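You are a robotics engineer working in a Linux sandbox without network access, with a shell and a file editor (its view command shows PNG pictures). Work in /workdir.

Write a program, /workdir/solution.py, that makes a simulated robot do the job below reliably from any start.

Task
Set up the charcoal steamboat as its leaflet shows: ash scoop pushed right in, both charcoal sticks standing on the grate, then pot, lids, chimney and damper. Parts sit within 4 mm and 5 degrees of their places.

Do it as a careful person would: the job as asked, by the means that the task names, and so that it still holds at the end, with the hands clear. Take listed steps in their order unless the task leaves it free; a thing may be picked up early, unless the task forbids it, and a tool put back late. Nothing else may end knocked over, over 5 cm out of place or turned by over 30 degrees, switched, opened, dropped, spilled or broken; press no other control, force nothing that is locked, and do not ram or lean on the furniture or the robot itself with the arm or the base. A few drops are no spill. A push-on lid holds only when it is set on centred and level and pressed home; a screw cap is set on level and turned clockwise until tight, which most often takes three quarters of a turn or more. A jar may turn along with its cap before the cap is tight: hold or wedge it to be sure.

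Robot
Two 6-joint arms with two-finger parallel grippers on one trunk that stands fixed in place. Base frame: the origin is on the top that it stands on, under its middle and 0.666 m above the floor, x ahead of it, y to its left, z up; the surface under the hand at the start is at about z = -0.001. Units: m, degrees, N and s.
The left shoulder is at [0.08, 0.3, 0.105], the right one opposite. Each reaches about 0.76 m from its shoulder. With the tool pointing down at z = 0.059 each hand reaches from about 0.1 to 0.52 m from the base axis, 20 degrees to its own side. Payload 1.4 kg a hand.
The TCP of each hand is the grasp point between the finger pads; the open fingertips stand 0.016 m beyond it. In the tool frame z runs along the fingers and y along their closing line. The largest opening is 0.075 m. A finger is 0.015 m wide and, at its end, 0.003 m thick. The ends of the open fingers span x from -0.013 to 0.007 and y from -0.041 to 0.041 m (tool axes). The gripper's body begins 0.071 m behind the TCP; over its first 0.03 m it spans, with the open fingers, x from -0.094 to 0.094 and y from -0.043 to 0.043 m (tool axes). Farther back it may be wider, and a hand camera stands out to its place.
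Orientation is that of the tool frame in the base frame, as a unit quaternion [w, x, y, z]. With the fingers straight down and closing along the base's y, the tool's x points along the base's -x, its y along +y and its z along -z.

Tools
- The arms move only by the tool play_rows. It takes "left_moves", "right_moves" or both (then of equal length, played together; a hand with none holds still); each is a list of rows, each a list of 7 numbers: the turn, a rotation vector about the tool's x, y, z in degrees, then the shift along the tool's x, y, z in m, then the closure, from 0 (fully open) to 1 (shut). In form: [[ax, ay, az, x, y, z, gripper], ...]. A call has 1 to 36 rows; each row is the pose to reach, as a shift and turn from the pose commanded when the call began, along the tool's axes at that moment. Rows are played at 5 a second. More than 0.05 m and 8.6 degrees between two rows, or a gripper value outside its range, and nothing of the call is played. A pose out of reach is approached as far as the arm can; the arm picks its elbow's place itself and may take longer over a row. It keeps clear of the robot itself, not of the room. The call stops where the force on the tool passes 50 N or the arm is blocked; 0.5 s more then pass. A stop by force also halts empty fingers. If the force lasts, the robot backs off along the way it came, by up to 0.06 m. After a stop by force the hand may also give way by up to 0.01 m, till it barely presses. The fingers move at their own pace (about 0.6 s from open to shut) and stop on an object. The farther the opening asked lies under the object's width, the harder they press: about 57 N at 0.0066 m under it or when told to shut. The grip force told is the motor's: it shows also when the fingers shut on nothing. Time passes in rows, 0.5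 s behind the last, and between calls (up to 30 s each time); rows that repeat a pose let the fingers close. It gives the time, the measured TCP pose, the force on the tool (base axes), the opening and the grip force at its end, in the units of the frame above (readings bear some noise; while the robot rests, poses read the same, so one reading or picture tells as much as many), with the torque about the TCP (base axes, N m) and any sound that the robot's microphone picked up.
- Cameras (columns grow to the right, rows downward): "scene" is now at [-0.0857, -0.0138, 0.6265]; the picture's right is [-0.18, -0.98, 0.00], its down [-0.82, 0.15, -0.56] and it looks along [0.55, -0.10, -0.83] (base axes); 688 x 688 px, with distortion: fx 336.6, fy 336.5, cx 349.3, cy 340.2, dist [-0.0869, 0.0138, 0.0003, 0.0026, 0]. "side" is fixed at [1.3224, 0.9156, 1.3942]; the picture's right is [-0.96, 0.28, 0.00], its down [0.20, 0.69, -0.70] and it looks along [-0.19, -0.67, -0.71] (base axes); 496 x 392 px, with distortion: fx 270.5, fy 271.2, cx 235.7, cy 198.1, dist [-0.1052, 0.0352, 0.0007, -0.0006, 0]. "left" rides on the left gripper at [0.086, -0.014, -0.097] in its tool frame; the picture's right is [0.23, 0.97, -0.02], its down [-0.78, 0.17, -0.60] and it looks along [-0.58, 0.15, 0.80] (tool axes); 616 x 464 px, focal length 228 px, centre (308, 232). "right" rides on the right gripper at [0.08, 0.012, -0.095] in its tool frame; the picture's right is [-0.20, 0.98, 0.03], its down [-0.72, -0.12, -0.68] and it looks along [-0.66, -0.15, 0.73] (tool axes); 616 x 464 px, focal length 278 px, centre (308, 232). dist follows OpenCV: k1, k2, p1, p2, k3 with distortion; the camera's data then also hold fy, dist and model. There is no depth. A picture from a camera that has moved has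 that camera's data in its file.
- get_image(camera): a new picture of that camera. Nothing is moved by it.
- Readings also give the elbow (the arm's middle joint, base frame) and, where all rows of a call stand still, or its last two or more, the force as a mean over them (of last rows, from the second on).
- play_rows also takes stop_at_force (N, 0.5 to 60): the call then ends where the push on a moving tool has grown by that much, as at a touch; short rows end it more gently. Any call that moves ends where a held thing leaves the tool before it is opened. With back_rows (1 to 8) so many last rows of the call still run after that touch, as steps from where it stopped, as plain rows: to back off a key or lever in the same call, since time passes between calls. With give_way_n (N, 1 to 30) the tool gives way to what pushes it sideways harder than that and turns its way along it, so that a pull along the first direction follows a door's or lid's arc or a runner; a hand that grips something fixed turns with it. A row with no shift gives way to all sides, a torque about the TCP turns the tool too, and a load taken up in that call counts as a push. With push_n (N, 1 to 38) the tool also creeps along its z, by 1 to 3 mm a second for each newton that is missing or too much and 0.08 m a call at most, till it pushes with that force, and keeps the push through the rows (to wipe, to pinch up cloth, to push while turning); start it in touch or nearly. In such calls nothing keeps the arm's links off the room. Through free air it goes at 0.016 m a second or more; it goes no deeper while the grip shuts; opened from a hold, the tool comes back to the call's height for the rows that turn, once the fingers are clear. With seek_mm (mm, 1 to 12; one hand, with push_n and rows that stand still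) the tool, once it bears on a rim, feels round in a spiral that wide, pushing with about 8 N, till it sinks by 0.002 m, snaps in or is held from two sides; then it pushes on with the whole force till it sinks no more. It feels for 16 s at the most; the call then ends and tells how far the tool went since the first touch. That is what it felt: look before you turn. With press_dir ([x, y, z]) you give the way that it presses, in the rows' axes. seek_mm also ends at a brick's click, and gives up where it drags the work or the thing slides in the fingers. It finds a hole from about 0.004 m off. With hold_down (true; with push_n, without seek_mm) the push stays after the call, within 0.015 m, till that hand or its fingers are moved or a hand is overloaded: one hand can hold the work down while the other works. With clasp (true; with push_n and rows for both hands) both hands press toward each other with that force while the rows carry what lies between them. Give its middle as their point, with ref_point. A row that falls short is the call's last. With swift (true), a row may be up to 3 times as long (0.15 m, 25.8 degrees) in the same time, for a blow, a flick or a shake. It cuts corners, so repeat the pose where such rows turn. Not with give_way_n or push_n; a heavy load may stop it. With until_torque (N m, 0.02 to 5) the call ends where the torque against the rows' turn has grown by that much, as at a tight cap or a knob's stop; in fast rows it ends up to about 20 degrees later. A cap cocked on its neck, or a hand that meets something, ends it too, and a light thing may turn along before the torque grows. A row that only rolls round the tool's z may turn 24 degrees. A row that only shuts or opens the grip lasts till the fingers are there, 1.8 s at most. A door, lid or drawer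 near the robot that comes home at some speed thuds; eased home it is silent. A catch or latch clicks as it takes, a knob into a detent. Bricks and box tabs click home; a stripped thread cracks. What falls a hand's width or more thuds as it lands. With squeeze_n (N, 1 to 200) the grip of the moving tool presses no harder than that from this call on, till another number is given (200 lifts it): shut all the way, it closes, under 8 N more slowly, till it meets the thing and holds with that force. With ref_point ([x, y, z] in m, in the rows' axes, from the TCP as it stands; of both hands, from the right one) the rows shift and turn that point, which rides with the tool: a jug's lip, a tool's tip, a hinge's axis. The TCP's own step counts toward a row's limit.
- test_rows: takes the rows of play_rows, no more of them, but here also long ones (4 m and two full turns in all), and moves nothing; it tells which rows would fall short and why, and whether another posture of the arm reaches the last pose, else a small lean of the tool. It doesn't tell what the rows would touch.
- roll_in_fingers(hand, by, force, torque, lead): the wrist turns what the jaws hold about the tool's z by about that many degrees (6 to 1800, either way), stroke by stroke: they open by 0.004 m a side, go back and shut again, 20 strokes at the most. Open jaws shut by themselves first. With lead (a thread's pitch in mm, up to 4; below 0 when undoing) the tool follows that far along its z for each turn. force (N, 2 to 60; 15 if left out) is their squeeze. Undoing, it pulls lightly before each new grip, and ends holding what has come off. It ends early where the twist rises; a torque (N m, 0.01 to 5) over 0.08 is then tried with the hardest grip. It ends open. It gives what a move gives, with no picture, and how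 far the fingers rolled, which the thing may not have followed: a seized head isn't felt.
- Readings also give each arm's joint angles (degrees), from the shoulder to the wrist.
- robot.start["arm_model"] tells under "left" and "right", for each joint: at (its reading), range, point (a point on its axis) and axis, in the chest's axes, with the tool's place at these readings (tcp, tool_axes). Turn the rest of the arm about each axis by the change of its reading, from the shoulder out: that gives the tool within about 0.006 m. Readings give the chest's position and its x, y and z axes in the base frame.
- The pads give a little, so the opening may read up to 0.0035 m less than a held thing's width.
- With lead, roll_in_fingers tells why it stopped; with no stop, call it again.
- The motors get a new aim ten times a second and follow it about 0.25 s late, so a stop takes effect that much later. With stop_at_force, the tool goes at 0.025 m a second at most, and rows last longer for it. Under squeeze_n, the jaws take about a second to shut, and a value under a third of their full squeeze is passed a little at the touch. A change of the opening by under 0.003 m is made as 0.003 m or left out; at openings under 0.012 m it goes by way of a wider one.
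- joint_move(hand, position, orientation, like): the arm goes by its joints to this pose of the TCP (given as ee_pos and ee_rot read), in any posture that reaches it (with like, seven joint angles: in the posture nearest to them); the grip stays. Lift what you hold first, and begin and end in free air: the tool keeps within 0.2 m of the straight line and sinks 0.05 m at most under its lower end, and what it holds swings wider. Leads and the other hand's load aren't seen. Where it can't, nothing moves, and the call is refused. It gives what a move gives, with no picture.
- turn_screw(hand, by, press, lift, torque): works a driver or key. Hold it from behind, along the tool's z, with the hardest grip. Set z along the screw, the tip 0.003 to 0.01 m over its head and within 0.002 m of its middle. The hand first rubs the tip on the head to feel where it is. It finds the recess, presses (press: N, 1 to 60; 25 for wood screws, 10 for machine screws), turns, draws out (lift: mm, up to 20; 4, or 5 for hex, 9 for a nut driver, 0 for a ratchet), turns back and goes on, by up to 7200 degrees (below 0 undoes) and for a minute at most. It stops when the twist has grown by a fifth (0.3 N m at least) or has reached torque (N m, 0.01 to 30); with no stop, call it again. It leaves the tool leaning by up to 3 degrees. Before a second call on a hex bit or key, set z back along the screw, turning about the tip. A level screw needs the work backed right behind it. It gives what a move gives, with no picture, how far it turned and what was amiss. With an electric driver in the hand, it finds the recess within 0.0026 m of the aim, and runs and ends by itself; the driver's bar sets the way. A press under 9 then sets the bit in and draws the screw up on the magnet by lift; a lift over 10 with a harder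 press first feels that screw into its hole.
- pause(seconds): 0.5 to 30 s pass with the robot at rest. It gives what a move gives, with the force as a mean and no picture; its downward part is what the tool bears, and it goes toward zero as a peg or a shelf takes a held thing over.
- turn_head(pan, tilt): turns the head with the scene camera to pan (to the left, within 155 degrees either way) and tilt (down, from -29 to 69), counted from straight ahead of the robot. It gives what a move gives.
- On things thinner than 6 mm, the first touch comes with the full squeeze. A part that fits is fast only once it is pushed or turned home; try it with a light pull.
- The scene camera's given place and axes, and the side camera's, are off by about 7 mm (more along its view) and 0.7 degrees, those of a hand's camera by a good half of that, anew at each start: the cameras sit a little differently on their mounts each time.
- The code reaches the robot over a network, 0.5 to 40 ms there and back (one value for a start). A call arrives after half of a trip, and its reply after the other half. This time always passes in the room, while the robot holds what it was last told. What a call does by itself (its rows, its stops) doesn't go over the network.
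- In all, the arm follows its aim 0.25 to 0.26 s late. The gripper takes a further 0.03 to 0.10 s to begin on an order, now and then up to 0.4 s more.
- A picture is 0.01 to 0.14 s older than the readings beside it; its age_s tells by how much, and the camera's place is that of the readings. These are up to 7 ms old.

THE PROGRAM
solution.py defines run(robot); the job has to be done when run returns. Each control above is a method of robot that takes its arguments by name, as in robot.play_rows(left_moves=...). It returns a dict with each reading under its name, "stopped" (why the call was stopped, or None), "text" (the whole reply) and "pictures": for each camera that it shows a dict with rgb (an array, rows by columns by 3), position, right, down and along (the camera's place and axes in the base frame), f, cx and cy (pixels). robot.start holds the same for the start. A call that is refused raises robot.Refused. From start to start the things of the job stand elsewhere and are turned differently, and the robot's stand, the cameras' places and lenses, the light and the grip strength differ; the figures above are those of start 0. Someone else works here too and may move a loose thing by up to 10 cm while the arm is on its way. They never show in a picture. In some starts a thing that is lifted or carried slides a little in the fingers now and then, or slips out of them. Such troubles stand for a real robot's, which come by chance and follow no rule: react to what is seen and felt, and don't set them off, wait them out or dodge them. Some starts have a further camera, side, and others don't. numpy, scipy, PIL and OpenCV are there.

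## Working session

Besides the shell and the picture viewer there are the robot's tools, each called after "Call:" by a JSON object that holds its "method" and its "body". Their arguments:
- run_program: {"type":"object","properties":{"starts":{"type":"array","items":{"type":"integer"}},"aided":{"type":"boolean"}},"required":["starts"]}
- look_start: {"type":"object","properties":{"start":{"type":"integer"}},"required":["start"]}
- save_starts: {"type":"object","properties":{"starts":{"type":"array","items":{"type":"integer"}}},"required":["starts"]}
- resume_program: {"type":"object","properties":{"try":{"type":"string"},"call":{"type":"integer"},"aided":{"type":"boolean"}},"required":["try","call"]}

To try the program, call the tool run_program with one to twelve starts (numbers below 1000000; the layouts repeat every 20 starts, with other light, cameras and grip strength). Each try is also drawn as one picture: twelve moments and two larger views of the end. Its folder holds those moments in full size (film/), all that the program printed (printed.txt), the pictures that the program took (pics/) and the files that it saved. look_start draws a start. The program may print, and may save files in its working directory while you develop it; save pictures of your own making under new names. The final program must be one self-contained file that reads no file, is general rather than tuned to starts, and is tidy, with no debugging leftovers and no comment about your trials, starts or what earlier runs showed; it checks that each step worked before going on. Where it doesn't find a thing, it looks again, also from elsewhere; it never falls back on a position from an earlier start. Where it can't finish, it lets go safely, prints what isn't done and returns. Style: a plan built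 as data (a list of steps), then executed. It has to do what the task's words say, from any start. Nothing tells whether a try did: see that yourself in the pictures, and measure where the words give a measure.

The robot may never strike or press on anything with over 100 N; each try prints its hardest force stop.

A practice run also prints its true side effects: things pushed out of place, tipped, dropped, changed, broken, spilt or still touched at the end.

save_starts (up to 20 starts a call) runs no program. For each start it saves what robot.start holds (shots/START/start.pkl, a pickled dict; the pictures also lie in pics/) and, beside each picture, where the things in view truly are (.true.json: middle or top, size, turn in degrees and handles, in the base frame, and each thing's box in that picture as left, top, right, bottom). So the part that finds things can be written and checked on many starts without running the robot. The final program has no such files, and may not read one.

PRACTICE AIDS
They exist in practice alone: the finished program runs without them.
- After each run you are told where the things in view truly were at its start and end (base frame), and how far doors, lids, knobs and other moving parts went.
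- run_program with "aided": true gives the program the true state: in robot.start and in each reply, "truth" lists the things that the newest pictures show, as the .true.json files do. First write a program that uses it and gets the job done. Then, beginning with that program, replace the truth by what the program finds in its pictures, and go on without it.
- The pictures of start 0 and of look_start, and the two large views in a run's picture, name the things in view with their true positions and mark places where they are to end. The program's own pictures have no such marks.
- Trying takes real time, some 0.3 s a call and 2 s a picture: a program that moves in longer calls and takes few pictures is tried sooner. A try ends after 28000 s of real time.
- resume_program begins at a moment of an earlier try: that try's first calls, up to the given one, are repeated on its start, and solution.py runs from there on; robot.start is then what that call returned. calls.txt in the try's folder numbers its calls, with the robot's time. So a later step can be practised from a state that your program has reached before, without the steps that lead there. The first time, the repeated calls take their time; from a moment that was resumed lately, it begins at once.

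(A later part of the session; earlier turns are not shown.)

```bash
cd /workdir && cat src/f_scene.py | tail -n +241
```

```text
        local_eye = body.local(T, eye)
        step = (2 + 30 * min(body.shape.radius, 0.25)) * max(norm(local_eye - body.shape.middle), 0.1) / view.f
        rows = np.vstack([solid.edges(local_eye, step) for solid in solids or body.shape.solids])
        rows = rows[view.shows(apply(T, rows[:, :3] * body.scale))]
        points = apply(T, rows[:, :3] * body.scale)
        pixels, normals = view.project(points), view.normals(points, rows[:, 3:6] * body.scale @ T[:3, :3].T)
        outward = view.project(points + unit(rows[:, 6:9]) @ T[:3, :3].T * 1e-4) - pixels
        normals[(outward * normals).sum(1) < 0] *= -1
        depth, material = self.cast(view, view.rays(np.vstack([pixels, pixels + 2 * normals])))
        shown = depth[:len(rows)] > norm(points - eye) - 1.5 * MM
        inner, outer = rows[:, 9].astype(int), material[len(rows):]
        return Outline(*(a[shown] for a in (points, pixels, normals, inner, outer, (inner == outer) | (inner == ANY))))

    def evidence(self, view, body, camera_screws, reach):
        """For each outline point: how the unknowns move it, its gap to the picture's edge, its weight, its reach."""
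        line, T = self.outline(view, body), self.pose_in(view, body)
        if len(line.points) < 4:
            return None
        p = view.local(line.points)
        pull = np.c_[line.normals, -(line.normals * p[:, :2]).sum(1) / p[:, 2]] * view.f / p[:, 2:]
        pull = pull @ view.camera[:3, :3].T
        S = body.screws(T @ inverse(body.pose)) - camera_screws
        if body.holder:
            S += self.arms[body.holder].screws(view.stances[body.holder])
        J = np.c_[pull, np.cross(line.points, pull)] @ S
        for k, column in zip(body.size, (pull @ T[:3, :3] * body.local(T, line.points)).T):
            J[:, k] += column
        reach = np.minimum(reach, 2 + 3 * np.sqrt((J @ self.belief.cov * J).sum(1)))
        trust = np.where(line.faint, np.where(reach < 4.5, 0.4, 0.04), 1)
        reach = np.where(line.faint, np.minimum(reach, 1 + 1.2 * MM * view.f / p[:, 2]), reach)
        gaps, good = view.find_edges(line.pixels, line.normals, line.inner, line.outer, reach)
        good = good * trust
        variance = 0.4 ** 2 + (0.3 * MM * view.f / p[:, 2]) ** 2 + (0.05 * reach) ** 2
        return J, gaps, good / variance / max(1, good.sum() / 20), reach

    def fit(self, views, bodies, reaches, fresh=True):
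        """Moves the belief until the outlines meet the edges. Cameras move along only in fresh views."""
        for reach in reaches:
            found = [(np.zeros((0, len(self.belief.x))), [], [], [])]
            for view in views:
                S = self.aim(view) if fresh else np.zeros((6, len(self.belief.x)))
                found += filter(None, (self.evidence(view, body, S, reach) for body in bodies))
            self.belief.weigh(*map(np.concatenate, zip(*found)))
        for view in views if fresh else ():
            self.aim(view)

    def support(self, views, body):
        """The share of the body's outline that lies on fitting edges, and the number of points that must show.
        Faint edges count only where they are met."""
        met, faint = [], []
        for view in views:
            line = self.outline(view, body)
            met.append(ramp(view.edge_quality(line, 1.5), 0.04, 0.25))
            faint.append(line.faint)
        met, faint = np.concatenate(met), np.concatenate(faint)
        bonus = 0.5 * met[faint].sum()
        return (met[~faint].sum() + bonus) / ((~faint).sum() + bonus + 4), (~faint).sum()

    def shown(self, views):
        return [body for body in self.bodies
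                if any(view.shows(body.points(self.pose_in(view, body))).any() for view in views)]

    def track(self, views):
        """Takes in what fresh views show of the known bodies."""
        for body in self.bodies[1:]:
            body.doubt(CREEP if body.holder else spread(0.2, 0.01, 0.1, 0.02))
        for view in views:
            self.aim(view)
        self.fit(views, self.shown(views), (10, 6, 4, 2.5, 2))
        self.belief.keep()

    def watch(self, views):
        """Notes which loose parts the views show in their places, and looks for those that they don't."""
        bases, stand = [body.base for body in self.bodies], self.parts["stand"]
        for body in self.shown(views):
            share, count = self.support(views, body)
            loose = not (body.holder or body.base or body in bases or body is self.board)
            if share > 0.7:
                body.suspect = False
            elif share < 0.3 and count > 20 and loose and not body.suspect:
                body.suspect = not self.confirm(views, body, PUSHED if body is stand else NUDGED)
                note("  SUSPECT", body.name, share, count, body.suspect)  # DEV
                if body.suspect and body is not stand:
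                    self.find(views, body, 0.72)

    def best_turn(self, views, body):
        """The body's pose, turned about its axis to where its handles or marks fit best."""
        T, marks = body.pose, [solid for solid in body.shape.solids if not isinstance(solid, Lathe)]

        def score(turned):
            body.anchor = inverse(body.hinge @ nudge(self.belief.x[body.block])) @ turned
            met = np.concatenate([view.edge_quality(self.outline(view, body, marks), 3) for view in views])
            return met.sum() / (len(met) + 10)

        return max((T @ flat_pose(0 * Z, yaw) for yaw in np.arange(0, body.shape.period, 4 * DEG)), key=score)

    def floors(self, views, shape):
        """Where a loose part may lie, the board first: for each floor a plan that shows it, its height and its cells."""
        plan, cells = self.plan(views), GroundPlan.cells
        beyond = self.beyond_board(cells).max(2)
        yield plan, 0, beyond < 0.01
        yield plan, self.table_height, (beyond > 0) & (beyond < 0.2) & (post_gap(cells) > 0.01)
        bearers = [body for body in self.bodies if body.shape.floor and body.shape is not shape and not body.holder]
        plan = self.plan(views, bearers)
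        for body in bearers:
            height, radius = np.array(body.shape.floor) * MM * body.scale[[2, 0]]
            yield plan, body.pose[2, 3] + height, norm(cells[..., :2] - body.pose[:2, 3]) < radius

    def guesses(self, plan, body, rests, ground, allowed):
        """Poses in which the body's level edges lie best along those in the plan, where its colour shows."""
        shape, found = body.shape, []
        for poses, period in rests:
            rest = body.lying(poses[0])
            spot = apply(rest, shape.spot * body.scale)
            rest = shifted(rest, np.r_[-spot[:2], ground])
            chosen = np.flatnonzero(allowed & (plan.colours(ground + spot[2])[..., shape.colour] > 0.35))
            points, tangents = body.level_edges(rest)
            best, yaws = np.zeros(allowed.size, np.float32), np.zeros(allowed.size)
            for yaw in np.arange(0, period + 1e-3, max(3 * DEG, 3.5 * MM / shape.radius)):
                score = plan.agreement(chosen, points @ turn(Z * yaw).T, tangents @ turn(Z * yaw).T)
                better = score > best[chosen]
                best[chosen[better]], yaws[chosen[better]] = score[better], yaw
            peaks = (best == cv2.dilate(best.reshape(allowed.shape), np.ones((7, 7))).ravel()) & (best > 0.03)
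            found += sorted(((best[i], flat_pose(plan.cells.reshape(-1, 3)[i], yaws[i]) @ rest)
                             for i in np.flatnonzero(peaks)), key=lambda guess: guess[0])[-3:]
        found.sort(key=lambda guess: -guess[0])
        return [T for score, T in found if score > 0.6 * found[0][0]]

    def best_views(self, views, body, count):
        def worth(view):
            T = self.pose_in(view, body)
            return view.shows(body.points(T)).mean() / norm(view.local(T[:3, 3]))

        return sorted(views, key=worth)[-count:]

    def try_poses(self, views, body, poses, sigma, reaches):
        """Fits the body from each pose, without changing the belief. Gives the best support and the pose that has it."""
        results, before = [(0, None)], {thing: dict(vars(thing)) for thing in (self.belief, body)}
        for T in poses:
            vars(self.belief).update(copy.deepcopy(before[self.belief]))
            body.assume(T, sigma, body.holder)
            best = self.best_views(views, body, 5)
            self.fit(best, [body], reaches, fresh=False)
            results.append((self.support(best, body)[0] - 0.04 * (len(results) > 1), body.pose))
        for thing, state in before.items():
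            vars(thing).update(state)
        return max(results, key=lambda result: result[0])

    def confirm(self, views, body, sigma, others=()):
        """Tells whether the views show the part. If it has shifted by about sigma from where it was believed
        to be, or from one of the other poses, the belief follows. A greater shift needs better evidence."""
        share = self.support(views, body)[0]
        if share < 0.85:
            better, T = self.try_poses(views, body, [body.pose, *(others if share < 0.65 else ())], sigma, (16, 10, 6, 3, 2))
            if better and better > max(share, 0.42) + 0.05 + 0.03 * min(norm(twist_between(body.pose, T) / sigma), 5):
                note("  regained", body.name, share, better, twist_between(body.pose, T) / np.repeat([MM, DEG], 3))  # DEV
                body.assume(T, sigma, body.holder, body.base)
                self.fit(views, self.shown(views), (3, 2))
                self.belief.keep()
                snapshot(self, views, 1)  # DEV
        share, count = self.support(views, body)
        return share > 0.4 or count < 12

    def plan(self, views, kept=()):
        """The views without the known parts in them, but for those to be kept."""
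        masks = [view.free.copy() for view in views]
        for (view, mask), body in itertools.product(zip(views, masks), self.parts.values()):
            if body.known and body not in kept:
                view.blank(mask, body.points(self.pose_in(view, body)))
        return GroundPlan(views, masks)

    def find(self, views, body, needed, floors=1, seats=()):
        """Searches so many floors for a loose part. With seats, it may also lie in one of them, have tumbled,
        or lie askew. Tells whether it was found."""
        known, body.known = body.known, False
        best, tried, usual = None, list(seats), 1 + (body.shape is STICK)
        kinds = [(body.shape.rests[:usual], spread(4, 0.1, 8, 0.5), 0), (body.shape.rests[usual:], spread(4, 2, 8, 1), 0.04)]
        for plan, ground, allowed in itertools.islice(self.floors(views, body.shape), floors):
            for rests, sigma, handicap in kinds[:1 + bool(seats)] if best is None or needed < 0.72 else ():
                guesses = self.guesses(plan, body, rests, ground, allowed)
                share, T = self.try_poses(views, body, guesses, sigma, (4, 3, 2))
                if seats and guesses: note("    tried", ground / MM, len(guesses), f"{share:.2f}", share and tilt_of(T) / DEG)  # DEV
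                needed, best = (share - handicap, (T, sigma)) if share - handicap > needed else (needed, best)
                tried += guesses
        if seats and (best is None or needed < 0.72):
            share, T = self.try_poses(views, body, tried, spread(6, 8, 8), (14, 10, 6, 3, 2))
            best = (T, spread(3, 4, 4)) if share > needed + 0.05 else best
        body.known = known
        if best:
            body.assume(*best)
            if body.shape in (POT, STAND):
                body.assume(self.best_turn(self.best_views(views, body, 4), body), best[1])
        return bool(best)

    def survey(self, views):
        """Calibrates both arms and finds what the first round of views shows."""
        for hand, arm in self.arms.items():
            own = [view for view in views if view.hand == hand]
            arm.gains = grey_balance([view.image for view in own])
            for view in own:
                view.image *= arm.gains
            arm.mount = mount_from_fingers(own, arm.mount)
        for view in views:
            self.aim(view)
        plan = self.plan(views)
        green = cv2.morphologyEx(np.uint8(plan.colours(0)[..., GREEN] > 0.4), cv2.MORPH_OPEN, np.ones((11, 11)))
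        centre, sides, angle = cv2.minAreaRect(np.float32(plan.cells[green > 0, :2]))
        yaw = wrap((angle + 90 * (sides[0] > sides[1])) * DEG, np.pi) - np.pi / 2
        self.board.assume(flat_pose((*centre, 0), yaw), spread(40, 0.05, 8, 0.05))
        self.belief.x[self.board.size[:2]] = np.sort(sides)[::-1] / (2 * BOARD.high[:2]) - 1
        stand = self.parts["stand"]
        for body in (stand, self.parts["pot"]):
            blob = cv2.blur(plan.colours(0.03)[..., body.shape.colour], (70, 70))
            blob *= self.beyond_board(plan.cells).max(2) < 0
            body.assume(pose(p=plan.cells.reshape(-1, 3)[blob.argmax()]), spread(40, 0.1, 0.1, 0.2))
        self.fit(views, self.bodies, (40, 28, 18, 10, 6, 3))
        stand.assume(flat_pose(stand.pose[:3, 3] * [1, 1, 0], yaw_of(self.board.pose)), spread(20, 0.1, 0.7, 0.2))
        for body in list(self.parts.values())[1:]:
            self.find(views, body, 0.5, floors=2)
        self.fit(views, self.bodies, (4, 3, 2))
        self.belief.keep()
```

```bash
cd /workdir && cat src/g_plan.py
```

```text
# ---------------------------------------------------------------- planning

class Trouble(Exception):
    """Something didn't go as planned."""


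class Move(collections.namedtuple("Move", "cost body hand grip width goal way")):
    """A part, how it is held, and where it goes along which offsets."""

    @property
    def forward(self):
        return unit(self.way[-1] - self.way[-2])


Target = collections.namedtuple("Target", "goal way fee", defaults=[0])
PAD = pose(p=(0.7 * MM, 0, -8 * MM))
TILTS = np.array([-30, -25, -20, -10, 0, 10, 20, 30, 40, 45, 50, 60, 65, 70]) * DEG
FINGER_ROOM = 12 * MM
HOVER = 0.04 * Z
LOWERING = np.array([HOVER, 5 * MM * Z, -MM * Z])


def resample(waypoints, step):
    """Joint poses along the waypoints, with no more than the step between them."""
    parts = [np.linspace(a, b, int(norm(b - a) / step) + 2)[1:] for a, b in zip(waypoints, waypoints[1:])]
    return np.vstack([waypoints[0], *parts])


def backed_off(tools, distance=HOVER[2]):
    """One or many tool poses, drawn upward square to the fingers' closing line."""
    closing, tools = tools[..., :3, 1], tools.copy()
    tools[..., :3, 3] += distance * unit(Z - closing * closing[..., 2:])
    return tools


def least_gap(spheres, others):
    """For each row of spheres, how near it comes to the others."""
    flat = spheres.reshape(-1, 4)
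    distances, nearest = KDTree(others[:, :3]).query(flat[:, :3], 4)
    return ((distances - others[nearest, 3]).min(1) - flat[:, 3]).reshape(spheres.shape[:-1]).min(-1)


class Grips:
    """Ways to hold a part: for each the hand, its pose in the part's frame, the width, a cost and the hand's spheres."""

    def __init__(self, body, rows):
        self.body = body
        self.hands, self.poses, self.widths, self.costs = map(np.array, zip(*rows))
        self.spheres = np.array([np.float32(moved_beads(T, self.bulk(hand, width))) for hand, T, width, _ in rows])

    @staticmethod
    @functools.cache
    def bulk(hand, width):
        """The hand with its fingers both open and shut, and with more margin farther from their tips."""
        shut = hand_beads(hand, width)
        spheres = np.vstack([hand_beads(hand, min(width + FINGER_ROOM, FULL_OPENING)), shut[shut[:, 2] > -0.025]])
        spheres[:, 3] += 0.03 * np.maximum(norm(spheres[:, [0, 2]]) - 0.015, 0)
        return spheres

    @classmethod
    def every(cls, body):
        rows = []
        for hand, hold, tilt in itertools.product(HANDS, body.shape.holds, TILTS):
            for bearing in hold.bearings:
                grip = pose(turn(-hold.lie * DEG) @ tool_axes(bearing * DEG, tilt), body.scale * hold.centre * MM) @ PAD
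                width = round(hold.width * norm(grip[:3, 1] * body.scale), 1) * MM
                bulk = cls.bulk(hand, width)[:len(hand_beads(hand, width))]
                gaps = body.distance(inverse(grip), bulk[:, :3]) - bulk[:, 3]
                cost = hold.cost + (tilt - 5 * DEG) ** 2 + 2 * ramp(gaps[norm(bulk[:, [0, 2]]) > 0.035].min(), 8 * MM, 0)
                if gaps.min() > 0.5 * MM:
                    rows += [(hand, alike @ grip, width, cost) for alike in body.alike(np.eye(4))]
        return cls(body, rows)


class Planner:
    """Chooses grips, resting places, viewpoints and routes that are in reach and clear of things."""

    def __init__(self, scene):
        self.scene, self.barred = scene, {hand: np.full((1, 6), 2 * np.pi) for hand in HANDS}
        self.grips, self.postures = functools.lru_cache(2)(Grips.every), functools.cache(self.postures)
        self.foreseen = {}

    def foreseeing(self, poses):
        """A more wary planner for the time when these parts will have these poses."""
        later = copy.copy(self)
        later.foreseen = dict(poses)
        return later

    def clearance(self, spheres, skip=None):
        """The least of each kind of gap, for each row of spheres."""
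        gaps = in_batches(lambda batch: self.gaps(batch[:, :3], batch[:, 3], skip), spheres.reshape(-1, 4))
        return gaps.T.reshape(3, *spheres.shape[:-1]).min(-1)

    def gaps(self, p, r, skip):
        """From spheres to the ground, to things, and to where unknown things may stand: beside and behind the board."""
        scene, board = self.scene, self.scene.board
        (x, y, z), beyond = (board.local(board.pose, p) * board.scale).T, scene.beyond_board(p)
        about_robot = p - np.mean([arm.base - BASE[hand] for hand, arm in scene.arms.items()], 0)[:3, 3]
        off_plates = (np.abs(about_robot[:, None, :2] - POSTS[2::2, :2]) - FOOT_PLATE).max(2).min(1)
        outside = beyond.max(1)
        ground = z - scene.table_height * (np.minimum(outside, off_plates) > r)
        leaflet = np.max([0.008 + 0.3 * z - np.where(y > 0, beyond[:, 1], -1), np.abs(x) - 0.25, z - 0.32], axis=0)
        things = np.min([leaflet, post_gap(about_robot)] + [
            body.distance(self.foreseen.get(body, body.pose), p) - 6 * MM * (body in self.foreseen)
            for body in scene.bodies[1:] if body is not skip and not body.holder], axis=0)
        unknown = np.minimum(np.maximum(0.01 - outside, z - 0.12), np.maximum(0.07 - outside, z - 0.3))
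        between_arms = np.minimum(0.42 - np.abs(p[:, 1]), np.maximum(beyond[:, 1] * (y < 0), 0.2 - p[:, 0]))
        unknown = np.where(between_arms > 0, np.maximum(unknown, between_arms + r), unknown)
        return np.c_[ground - r, things - r, unknown - r]

    def bar(self, hand, joints):
        """Notes a joint pose at which the arm got no farther."""
        self.barred[hand] = np.vstack([self.barred[hand], joints])

    def off_barred(self, hand, joints):
        return norm(joints[..., None, :] - self.barred[hand]).min(-1)

    def strain(self, grips, T, way=(HOVER,), rough=False):
        """For each grip, the cost of holding the part at T and at the way's offsets from it, and of backing off."""
        costs, tools = np.full(len(grips.costs), np.inf), T @ grips.poses
        floor = grips.body.points(T)[:, 2].min() - MM if rough else self.scene.table_height
        for hand, arm in self.scene.arms.items():
            chosen = np.flatnonzero((tools[:, 2, 2] < 0.1) & (np.abs(tools[:, 2, 1]) < 0.93) & (grips.hands == hand))
            chosen = chosen[slack(arm.joints(tools[chosen])) > 3 * DEG]
            chosen = chosen[(grips.spheres[chosen] @ np.float32([*T[2, :3], -1])).min(1) + T[2, 3] > floor]
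            stations = np.array([shifted(tools[chosen], offset) for offset in (0 * Z, *way[:2])]
                                + [backed_off(tools[chosen], way[0][2])])
            q = arm.joints(stations)
            possible = slack(q).min(0) > 3 * DEG
            chosen, stations, q = chosen[possible], stations[:, possible], q[:, possible]
            costs[chosen] = (2 * ramp(slack(q).min(0), 14 * DEG, 0) ** 2 + 3 * ramp(SIDE[hand] * T[1, 3], 0, -0.3) ** 2
                             + 3 * ramp(np.abs(tools[chosen, 2, 1]), 0.25, 0.5) + 3 * ramp(tools[chosen, 2, 2], -0.3, 0)
                             + 8 * ramp(self.off_barred(hand, q).min(0), 35 * DEG, 0))
            for batch in (np.s_[i:i + 50] for i in range(0, len(chosen), 50) if not rough):
                shifts = (stations - stations[0])[:, batch, None, :, 3]
                spheres = moved_beads(T, grips.spheres[chosen[batch]].reshape(-1, 4)).reshape(shifts.shape[1], -1, 4)
                costs[chosen[batch]] += self.crowding(hand, q[:, batch], spheres + shifts, grips.body)
        return costs

    def crowding(self, hand, joints, spheres, skip):
        """The cost of the hand's spheres coming near things, for each grip at the worst of its stations."""
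        ground, things, unknown = self.clearance(spheres, skip).min(1)
        far_shoulder = norm(spheres[..., :2] - BASE[other(hand)][:2, 3]) - spheres[..., 3] - 0.09
        robot = np.minimum(shoulder_gap(self.scene.arms[hand].base, joints, spheres), far_shoulder.min(2)).min(0)
        cost = (3 * ramp(things, 0.015, 0) ** 2 + 3 * ramp(unknown, 0.01, -0.1)
                + 6 * ramp(robot, 0.015, -0.005) ** 2 + 2 * ramp(ground, 3 * MM, -MM))
        return np.where((ground < -MM) | (things < MM) | (robot < -5 * MM), np.inf, cost)

    def free_places(self, body, rest):
        """Poses on the board or in front of it, well clear of other things, in which the part lies the given way up."""
        scene, board, places = self.scene, self.scene.board, []
        turned = np.array([flat_pose(0 * Z, yaw * DEG) @ body.lying(rest) for yaw in range(0, 360, 30)])
        for spot in corners(np.linspace(-0.9, 0.9, 19), np.linspace(-1.8, 0.8, 14), [0]):
            x, y, _ = apply(board.pose, spot * BOARD.high * board.scale)
            poses = shifted(turned, (x, y, scene.table_height * (spot[1] < -1)))
            spheres = moved_beads(poses, body.spheres)
            beyond = scene.beyond_board(spheres[..., :3]).max(2)
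            borne = beyond.min(1) > 8 * MM if spot[1] < -1 else beyond.max(1) < 0.2 * body.shape.radius - 0.018
            if borne.any():
                ground, things, unknown = self.clearance(spheres[borne], body)
                places += list(poses[borne][(ground > -4 * MM) & (things > 0.015) & (unknown > 0) & (x > 0.1)])
        return places

    def move(self, body, targets, stopovers=(), later=None):
        """The best move to one of the targets, or else to a free place or a stopover from which a fresh grip
        gets there. With a planner for later, the move only prepares for that."""
        grips = self.grips(body)
        pick = self.strain(grips, body.pose) + grips.costs
        puts = np.array([(later or self).strain(grips, goal, way) + fee for goal, way, fee in targets])
        onward = puts.min(0) + grips.costs

        def best(costs, target):
            i = costs.argmin()
            return Move(costs[i], body, str(grips.hands[i]), grips.poses[i], grips.widths[i], target.goal, target.way)

        def via(stop, rough=False):
            there = self.strain(grips, stop.goal, stop.way, rough)
            again = later.strain(grips, stop.goal) if later and not rough else there
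            return best(pick + there + (again + onward).min() + 2 + norm((stop.goal - body.pose)[:3, 3]), stop)

        moves = [best(pick + put + (np.inf if later else 0), target) for put, target in zip(puts, targets)]
        if min(move.cost for move in moves) > pick.min() + puts.min() + 2.5:
            stops = [Target(place, LOWERING) for place in self.free_places(body, body.nearest_rest(body.pose)[0])]
            stops.sort(key=lambda stop: via(stop, True).cost)
            moves += map(via, [*stops[:10], *stops[10:200:10], *stopovers])
        return min(moves, key=lambda move: move.cost)

    def rightings(self, body):
        """Targets on the board at which a part that has fallen over is let go, so that it settles more upright."""
        grips, (rest, *slants) = self.grips(body), body.nearest_rest(body.pose)
        if not slants:
            return []
        elsewhere = [self.strain(grips, place, rough=True) + 4 for place in self.free_places(body, rest)[::7]]
        pick = np.min([self.strain(grips, body.pose), *elsewhere], axis=0) + grips.costs
        tippings, targets = [body.tipping(slants[-1], slant) for slant in slants], []
        for place in self.free_places(body, slants[-1]):
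            fee = (self.strain(grips, place, rough=True) + grips.costs).min() + 6 * ramp(place[0, 3], 0.22, 0.1)
            targets += [Target(place @ T, LOWERING, fee + 2 * norm(turn_vector(T[:3, :3]))) for T in tippings if fee < 9]
        targets.sort(key=lambda target: (pick + self.strain(grips, target.goal, rough=True)).min() + target.fee)
        return targets[:20] + targets[20:300:7]

    def toward_seat(self, body, seat, way):
        """The best next move for a part. A stick may also stop over in the seat itself, at another turn."""
        stopovers = [Target(seat @ flat_pose(0 * Z, yaw * DEG) @ flip, way)
                     for yaw in range(10, 360, 20) for flip in body.flips() if body.shape is STICK]
        move = self.move(body, [Target(goal, way) for goal in body.alike(seat)], stopovers)
        if move.cost > 11 and (targets := self.rightings(body)):
            righting = self.move(body, targets)
            move = righting._replace(cost=righting.cost + 4) if righting.cost + 4 < move.cost else move
        return move

    def out_of_the_way(self, body, seat, way, foreseen):
        """A move to a better place for a part that the foreseen ones would hem in, if there is need and room."""
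        later = self.foreseeing(foreseen)
        now, then = (planner.strain(self.grips(body), body.pose).min() for planner in (self, later))
        if then > now + 4:
            move = self.move(body, [Target(goal, way) for goal in body.alike(seat)], later=later)
            return move if move.cost < then + 3 else None

    def costs_as_held(self, body, width, goals, way, rough=False):
        """What it costs to bring a held part to each of the goals, as it sits in the fingers now."""
        grips = Grips(body, [(body.holder, inverse(body.pose), width, 0)])
        return np.array([self.strain(grips, goal, way, rough)[0] for goal in goals])

    def load(self, hand):
        return [moved_beads(body.pose, body.spheres) for body in self.scene.bodies if body.holder == hand]

    def sweep(self, hand, path, opening, load=()):
        """At each joint pose: the spheres of the hand, its load (given in the tool frame) and the arm."""
        arm = self.scene.arms[hand]
        frames = arm.frames(Stance(np.array(path), opening, arm.play))
        return np.hstack([moved_beads(frames[6], np.vstack([hand_beads(hand, opening), *load]))]
                         + [moved_beads(frames[link], LINK_BEADS[link]) for link in (3, 2, 1)])

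    def own_gap(self, hand, path, spheres):
        return shoulder_gap(self.scene.arms[hand].base, path, spheres[:, :-len(LINK_BEADS[1]) - len(LINK_BEADS[2])])

    def route(self, hand, start, end, opening, other_arm):
        """Joint poses from start to end that keep clear of everything. A load is carried low."""
        arm, load = self.scene.arms[hand], self.load(hand)

        def survey(path):
            spheres = self.sweep(hand, path, opening, load)
            ground, things, unknown = self.clearance(spheres)
            shoulder, apart = self.own_gap(hand, path, spheres), least_gap(spheres, other_arm)
            return spheres[:, 0, :3], np.c_[ground, things, unknown + 0.02, shoulder + 0.008, apart - 0.01,
                                            0.15 * self.off_barred(hand, path)]

        tips, gaps_at_ends = survey(np.array([start, end]))

        def margins(path):
            places, gaps = survey(path)
            needed = (gaps_at_ends - 3 * MM + 0.15 * norm(places[:, None] - tips)[..., None]).min(1)
            return (gaps - np.minimum(needed, 0.025)).min(1)

        def detours(q):
            tool = arm.frames(Stance(q, opening, arm.play))[6]
            inward = unit((arm.base[:3, 3] - tool[:3, 3]) * [1, 1, 0])
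            found = arm.joints(np.array([shifted(tool, up * Z + back * inward) for back in (-0.06, 0, 0.06, 0.14)
                                         for up in (0.025, 0.06, 0.1, 0.15, 0.22)]))
            reared = q - np.outer((8, 18, 32, 50), (0, DEG, 0, 0, 0, 0))
            return np.clip([*found[found[:, 2] > -60 * DEG], *reared], LIMITS[0] + 4 * DEG, LIMITS[1] - 4 * DEG)

        nodes = np.vstack([start, end, *map(detours, (start, end, (start + end) / 2)), self.postures(hand)[0][:40]])
        apart, at_nodes = norm(nodes[:, None] - nodes), margins(nodes)
        tolls = 0.1 + 4 * len(load) * ramp(survey(nodes)[0][:, 2], 0.08, 0.4) ** 2
        margin = functools.cache(lambda i, k: margins(resample(nodes[[i, k]], 2.5 * DEG)).min())
        for allowed in (0, 5 * MM, 12 * MM):
            queue, left = [(0, 0, [0, 0])], set(np.flatnonzero(at_nodes > -allowed)) | {0, 1}
            while queue:
                _, length, path = heapq.heappop(queue)
                if path[-1] in left and margin(*path[-2:]) > -allowed:
                    if path[-1] == 1:
                        return nodes[path[1:]]
                    left.remove(path[-1])
                    for k in left:
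                        longer = length + apart[path[-1], k] + tolls[k]
                        heapq.heappush(queue, (longer + apart[k, 1], longer, path + [k]))
        raise Trouble(f"the {hand} arm has no clear way")

    def postures(self, hand):
        """An even spread of joint poses with the hand in the air, and their tool poses."""
        low, high = np.array([[-115, -55, -25, -75, -55, -105], [50, 35, 45, -8, 55, 105]]) * DEG
        shares = np.outer(np.arange(40000), np.sqrt([2, 3, 5, 7, 11, 13])) % 1
        arm, joints = self.scene.arms[hand], mirrored(hand, low + shares * (high - low))
        return joints, in_batches(lambda batch: np.float32(arm.frames(Stance(batch, 0, arm.play))[6]), joints)

    def viewpoints(self, hand, point, distance, elevation, avoid, eyes):
        """Joint poses, best first, from which the camera sees the point from about this distance and elevation,
        across the lines of sight of the other eyes, with the arm clear of the spheres to avoid."""
        joints, tools = self.postures(hand)
        sight = point - (tools @ self.scene.arms[hand].mount)[:, :3, 3]
        x, y, z = np.einsum("ni,nij->jn", sight, tools[:, :3, :3])
        costs = (((np.arctan2(-x, z) - 24 * DEG) / (12 * DEG)) ** 2 + (np.arctan2(y, z) / (30 * DEG)) ** 4
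                 + ((norm(sight) - distance) / 0.08) ** 2 + ((np.arcsin(-unit(sight)[:, 2]) - elevation) / (20 * DEG)) ** 2
                 + sum(2.5 * (unit(sight) @ unit(point - eye)) ** 6 for eye in eyes))
        for batch in np.split(np.argsort(costs)[np.cumsum(np.arange(3000) // 400 + 1) - 1], 20):
            spheres = self.sweep(hand, joints[batch], FULL_OPENING)
            ground, things, unknown = self.clearance(spheres)
            room = np.min([ground, things, unknown + 0.03, least_gap(spheres, avoid) - 0.015,
                           self.own_gap(hand, joints[batch], spheres)], axis=0)
            for i in np.argsort(costs[batch] + ramp(room, 0.06, 0.03)):
                if room[i] > 0.03:
                    self.last_cost = costs[batch[i]]  # DEV
                    yield joints[batch[i]]
```

```bash
cd /workdir && cat src/h_robot.py; cat tail.py
```

```text
# ---------------------------------------------------------------- moving and looking

SURVEY = np.array([[-29, -12, 6, -13, 5, 14], [-26, -6, -1, -6, -15, 76], [-3, -15, 19, -18, -38, 74],
                   [12, -38, 27, -8, -20, 101], [-42, -35, 22, -27, 5, -35], [-42, -7, 11, -11, 35, -83],
                   [-27, -34, 26, -9, 27, -108]]) * DEG
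PARK = np.array([15, -25, 15, -20, 0, 0]) * DEG
GUARD = 16
ROW_SHIFT, ROW_TURN, ROWS_PER_CALL = 0.035, 7 * DEG, 36


def tool_pose(reading, hand):
    return pose(Rotation.from_quat(np.roll(reading[hand + "_ee_rot"], -1)).as_matrix(), reading[hand + "_ee_pos"])


def camera_pose(picture):
    axes = np.transpose([picture[axis] for axis in ("right", "down", "along")])
    return pose(Rotation.from_matrix(axes).as_matrix(), picture["position"])


def timed(hand, waypoints, pace):
    """Tool poses, one a row, that start gently, follow the joint waypoints and come to rest."""
    path = resample(waypoints, 1.5 * DEG)
    tools = chain(BASE[hand], path)[6]
    steps = np.array([twist_between(*pair) for pair in zip(tools, tools[1:])])
    steps = np.max([norm(steps[:, :3]) / ROW_SHIFT, norm(steps[:, 3:]) / ROW_TURN,
                    np.abs(np.diff(path, axis=0)).max(1) / ROW_TURN], axis=0)
    elapsed = np.r_[0, np.cumsum(steps + 1e-9)] / pace
    rows = np.arange(int(elapsed[-1]) + 3)
    speeds = np.minimum(np.minimum(rows + 1, rows[::-1] + 1), 3)
    times = np.r_[0, np.cumsum(speeds) / speeds.sum(), 1] * elapsed[-1]
    return list(chain(BASE[hand], np.transpose([np.interp(times, elapsed, joint) for joint in path.T]))[6])


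class Rig:
    """The robot's arms and cameras, moved and read in the scene's terms."""

    def __init__(self, robot):
        self.robot, self.joints, self.opening, self.closure = robot, {}, {}, dict.fromkeys(HANDS, 0.0)
        self.slipped = dict.fromkeys(HANDS, False)
        self.read(robot.start)
        self.commanded, self.lead = dict(self.joints), {hand: np.zeros(6) for hand in HANDS}
        self.mounts = {hand: inverse(tool_pose(robot.start, hand)) @ camera_pose(self.picture(hand)) for hand in HANDS}
        self.scene = Scene(self.mounts)
        self.planner = Planner(self.scene)

    def read(self, reading):
        for hand in HANDS:
            self.joints[hand] = joints_for(BASE[hand], tool_pose(reading, hand))
            self.opening[hand] = reading[hand + "_opening"]

    def send(self, **rows_and_options):
        try:
            reply = self.robot.play_rows(**rows_and_options)
        except self.robot.Refused as refusal:
            raise Trouble(f"a move was refused ({refusal})") from refusal
        self.read(reply)
        return reply

    def picture(self, hand):
        return self.robot.get_image(camera=hand)["pictures"][hand]

    def stance(self, hand):
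        return Stance(self.joints[hand], self.opening[hand], self.scene.arms[hand].play)

    def tool(self, hand):
        """Where the tool truly is."""
        return self.scene.arms[hand].frames(self.stance(hand))[6]

    def bulk(self, hand):
        return self.planner.sweep(hand, [self.joints[hand]], self.opening[hand], self.planner.load(hand))[0]

    def play(self, paths, pace=1.0, **options):
        """Moves each hand through its joint waypoints. Tells whether nothing stopped it.
        The command leads by as much as the soft joints have lately trailed it."""
        tools = {hand: timed(hand, [self.commanded[hand], *(path + self.lead[hand])], pace) for hand, path in paths.items()}
        count, before = max(map(len, tools.values())), dict(self.joints)
        for first in range(0, count - 1, ROWS_PER_CALL):
            for hand, poses in tools.items():
                start, *rest = (poses + poses[-1:] * (count - len(poses)))[first:first + ROWS_PER_CALL + 1]
                twists = [twist_between(start, T) for T in rest]
                options[hand + "_moves"] = [np.r_[t[3:] / DEG, t[:3], self.closure[hand]].tolist() for t in twists]
            reply = self.send(**options)
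            stopped = reply["stopped"] or "out of reach" in reply["text"]
            if stopped:
                note("stopped", reply["stopped"], reply[hand + "_ft_force"], [v for k, v in reply.items() if "out of" in k])  # DEV
                break
        for hand, path in paths.items():
            aim = self.joints[hand] if stopped else path[-1]
            self.commanded[hand] = aim + self.lead[hand]
            self.lead[hand] = self.lead[hand] + np.clip(0.4 * (aim - self.joints[hand]), -0.2 * DEG, 0.2 * DEG)
            kept = 0.98 * np.exp(-norm(self.joints[hand] - before[hand]) / (70 * DEG))
            self.scene.belief.fade(self.scene.arms[hand].play, kept, JOINT_PLAY * np.sqrt(1 - kept ** 2))
            if f"{hand} hand out of reach" in reply["text"]:
                self.planner.bar(hand, self.joints[hand])
            self.slipped[hand] |= "left the tool" in reply["text"]
        return not stopped

    def allow_for_sag(self, hand):
        """Lets the command lead by as much as a load makes the arm sag."""
        if norm(self.commanded[hand] - self.lead[hand] - self.joints[hand]) > DEG:
            self.lead[hand] = self.commanded[hand] - self.joints[hand]

    def set_fingers(self, hand, opening, **options):
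        self.closure[hand] = float(np.clip(1 - opening / FULL_OPENING, 0, 1))
        rows = [[0, 0, 0, 0, 0, 0, self.closure[hand]]] * 3
        self.send(**{hand + "_moves": rows}, **options)
        self.slipped[hand] = False

    def travel(self, hand, joints):
        """Goes to a joint pose by a clear route."""
        route = self.planner.route(hand, self.joints[hand], joints, self.opening[hand], self.bulk(other(hand)))
        return self.play({hand: route[1:]}, 0.7 if self.scene.held(hand) else 1) and norm(self.joints[hand] - joints) < 6 * DEG

    def park(self, hand):
        if norm(self.joints[hand] - mirrored(hand, PARK)) > 6 * DEG:
            self.travel(hand, mirrored(hand, PARK))

    def travel_first(self, hand, joints):
        """Travels with the right of way: if the other arm blocks the route, it steps aside meanwhile."""
        with contextlib.suppress(Trouble):
            return self.travel(hand, joints)
        before = self.joints[other(hand)]
        try:
            self.park(other(hand))
            arrived = self.travel(hand, joints)
        except Trouble:
            self.planner.bar(hand, joints)
            raise
        with contextlib.suppress(Trouble):
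            self.travel(other(hand), before)
        return arrived

    def glide(self, hand, target, guard=GUARD, sway=0):
        """Moves the tool slowly and straight to a true pose, until the push has grown by the guard.
        With a sway, it wiggles by that much across its way. Tells whether it got there."""
        start = self.tool(hand)
        twist, way = twist_between(start, target), target[:3, 3] - start[:3, 3]
        count = 8 + (int(norm(way) / MM) if sway else 0)
        wiggle = circle(sway * (norm(way) > 5 * MM), 0, count, span=(0, 80 * count))
        wiggle -= np.outer(wiggle @ unit(way), unit(way))
        wiggle[-3:] = 0
        tools = [shifted(start @ nudge(twist * k / count), aside) for k, aside in enumerate(wiggle, 1)]
        path = self.scene.arms[hand].joints(np.array(tools))
        self.play({hand: np.clip(path, *LIMITS)}, 0.04 if sway else 0.25, **({"stop_at_force": guard} if guard else {}))
        note("  glide", hand, (target[:3, 3] - start[:3, 3]) / MM, "left", (target[:3, 3] - self.tool(hand)[:3, 3]) / MM, norm(twist_between(self.tool(hand), target)[3:]) / DEG)  # DEV
        return norm(twist_between(self.tool(hand), target)[:3]) < 7 * MM

    def views(self, hands):
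        pictures = {hand: self.picture(hand) for hand in hands}
        for hand, picture in pictures.items():
            self.joints[hand] = joints_for(BASE[hand], camera_pose(picture) @ inverse(self.mounts[hand]))
        return [View(hand, picture, {side: self.stance(side) for side in HANDS}, self.scene.arms[hand].gains)
                for hand, picture in pictures.items()]

    def look(self, *hands):
        views = self.views(hands)
        snapshot(self.scene, views, 0)  # DEV
        self.scene.track(views)
        snapshot(self.scene, views, 1)  # DEV
        self.scene.watch(views)
        return views

    def face(self, hand, point, distance, elevation, eyes=(), sweep=()):
        """Brings an empty hand's camera to a good view of the point, clear of the other arm's coming sweep,
        or at least of that sweep's end."""
        for stretch in (sweep, sweep[-3:]):
            avoid = np.vstack([self.bulk(other(hand)), *stretch])
            viewpoints = self.planner.viewpoints(hand, point, distance, elevation, avoid, eyes)
            for joints in itertools.islice(viewpoints, 0, 30, 10):
                with contextlib.suppress(Trouble):
                    if self.travel(hand, joints):
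                        return self.set_fingers(hand, FULL_OPENING) if self.closure[hand] else None
        raise Trouble(f"the {hand} hand can't get a view")

    def survey(self):
        """Looks all over the table with both hands."""
        belief, views = self.scene.belief, []
        raised = {hand: shifted(chain(BASE[hand], q)[6], (-0.05, 0, 0.07)) for hand, q in self.joints.items()}
        self.play({hand: [np.clip(joints_for(BASE[hand], T), LIMITS[0] + 3 * DEG, LIMITS[1] - 3 * DEG)]
                   for hand, T in raised.items()})
        lasting = len(belief.x)
        for q in SURVEY:
            self.play({hand: [mirrored(hand, q)] for hand in HANDS})
            for view in self.views(HANDS):
                view.stances[view.hand] = view.stances[view.hand]._replace(play=belief.add(JOINT_PLAY))
                views.append(view)
        self.scene.survey(views)
        snapshot(self.scene, views, 1)  # DEV
        belief.drop(lasting)


# dev recorder
import copy, pickle, time, traceback
np.set_printoptions(precision=1, suppress=True, linewidth=200)
LOG, SNAPS, PICS, DROPPED = [], [], [0], set()
Shape.__deepcopy__ = lambda self, memo: self


def note(*a):
    with open("notes.txt", "a") as f:
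        print(f"[{len(LOG)} {time.time() - T0:.0f}s]", *[f"{x:.1f}" if isinstance(x, float) else x for x in a], file=f)


def print(*a, **k):
    import builtins
    if not str(a[0]).startswith("Trying"):
        builtins.print(*a, **k)


def snapshot(scene, views, kind, body=None):
    for k, v in enumerate(views):
        if not hasattr(v, "call"):
            v.call = [i for i, l in enumerate(LOG) if l[0] == "get_image"][k - len(views)]
    SNAPS.append((kind, len(LOG), copy.deepcopy(scene), [(v.call, v.hand, dict(v.stances), v.camera) for v in views], body and body.name))
    if kind == 1:
        sup = {b.name: [scene.support([v], b) for v in views[:2]] for b in scene.bodies}
        note("  look", len(SNAPS) - 1, *[v.hand[0] for v in views[:2]], *[n[0] + n.split()[-1][1:4] + ("*" if scene.parts.get(n) and scene.parts[n].holder else "") + ":" + "/".join(f"{s * 10:.0f}" if c > 12 else "-" for s, c in x) for n, x in sup.items() if max(c for s, c in x) > 12])


class Recorder:
    def __init__(self, robot):
        self.robot, self.start, self.Refused = robot, robot.start, robot.Refused

    def dropping(self, k):
        for h in HANDS:
            rows, b = k.get(h + "_moves"), SNAPS and SNAPS[-1][2].held(h)
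            if rows and b and rows[-1][6] == 1 and len(rows) > 14 and "stop_at_force" not in k and b.name not in DROPPED and b.name.split()[-1] in DROPS:
                DROPPED.add(b.name)
                rng = np.random.default_rng([len(LOG), int(abs(self.start["left_ee_pos"][0]) * 1e5)])
                n = rng.integers(5, len(rows) + 1)
                wide = max(0, 1 - ([l for l in LOG if l[0] == "play_rows"][-1][2][h + "_opening"] + 0.012) / 0.075)
                self.robot.play_rows(**{h + "_moves": rows[:n - 3] + [r[:6] + [wide] for r in rows[n - 3:n]]})
                r = self.robot.play_rows(**{h + "_moves": [[0] * 6 + [1]] * 3})
                note("DROP", b.name, n, len(rows), np.array(r[h + "_ee_pos"]) / MM)
                return dict(r, stopped="left the tool", text=r["text"] + " left the tool")

    def __getattr__(self, name):
        def call(**k):
            r = self.dropping(k) if name == "play_rows" and DROPS else None
            r = r or getattr(self.robot, name)(**k)
            s = dict(r)
            if s.get("pictures"):
                s["pictures"] = {h: dict(p, rgb=cv2.imencode(".png", np.asarray(p["rgb"], np.uint8))[1]) for h, p in s["pictures"].items()}
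            LOG.append((name, k, s))
            if len(LOG) > MAXCALLS:
                raise RuntimeError("too many calls")
            return r
        return call


real_run = run


def run(robot):
    global T0
    T0 = time.time()
    try:
        real_run(Recorder(robot))
    except Exception:
        print(traceback.format_exc()[-250:]); note(traceback.format_exc())
    print(f"{time.time() - T0:.0f} s real, {time.process_time():.0f} s cpu")
    class P(pickle.Pickler):
        def persistent_id(self, o):
            if isinstance(o, Shape):
                return next(k for k, v in globals().items() if v is o)
            if isinstance(o, type) and globals().get(o.__name__) is o:
                return o.__name__
    with open("log.pkl", "wb") as f:
        P(f).dump(({k: v for k, v in robot.start.items() if k != "pictures"}, LOG, SNAPS))
```

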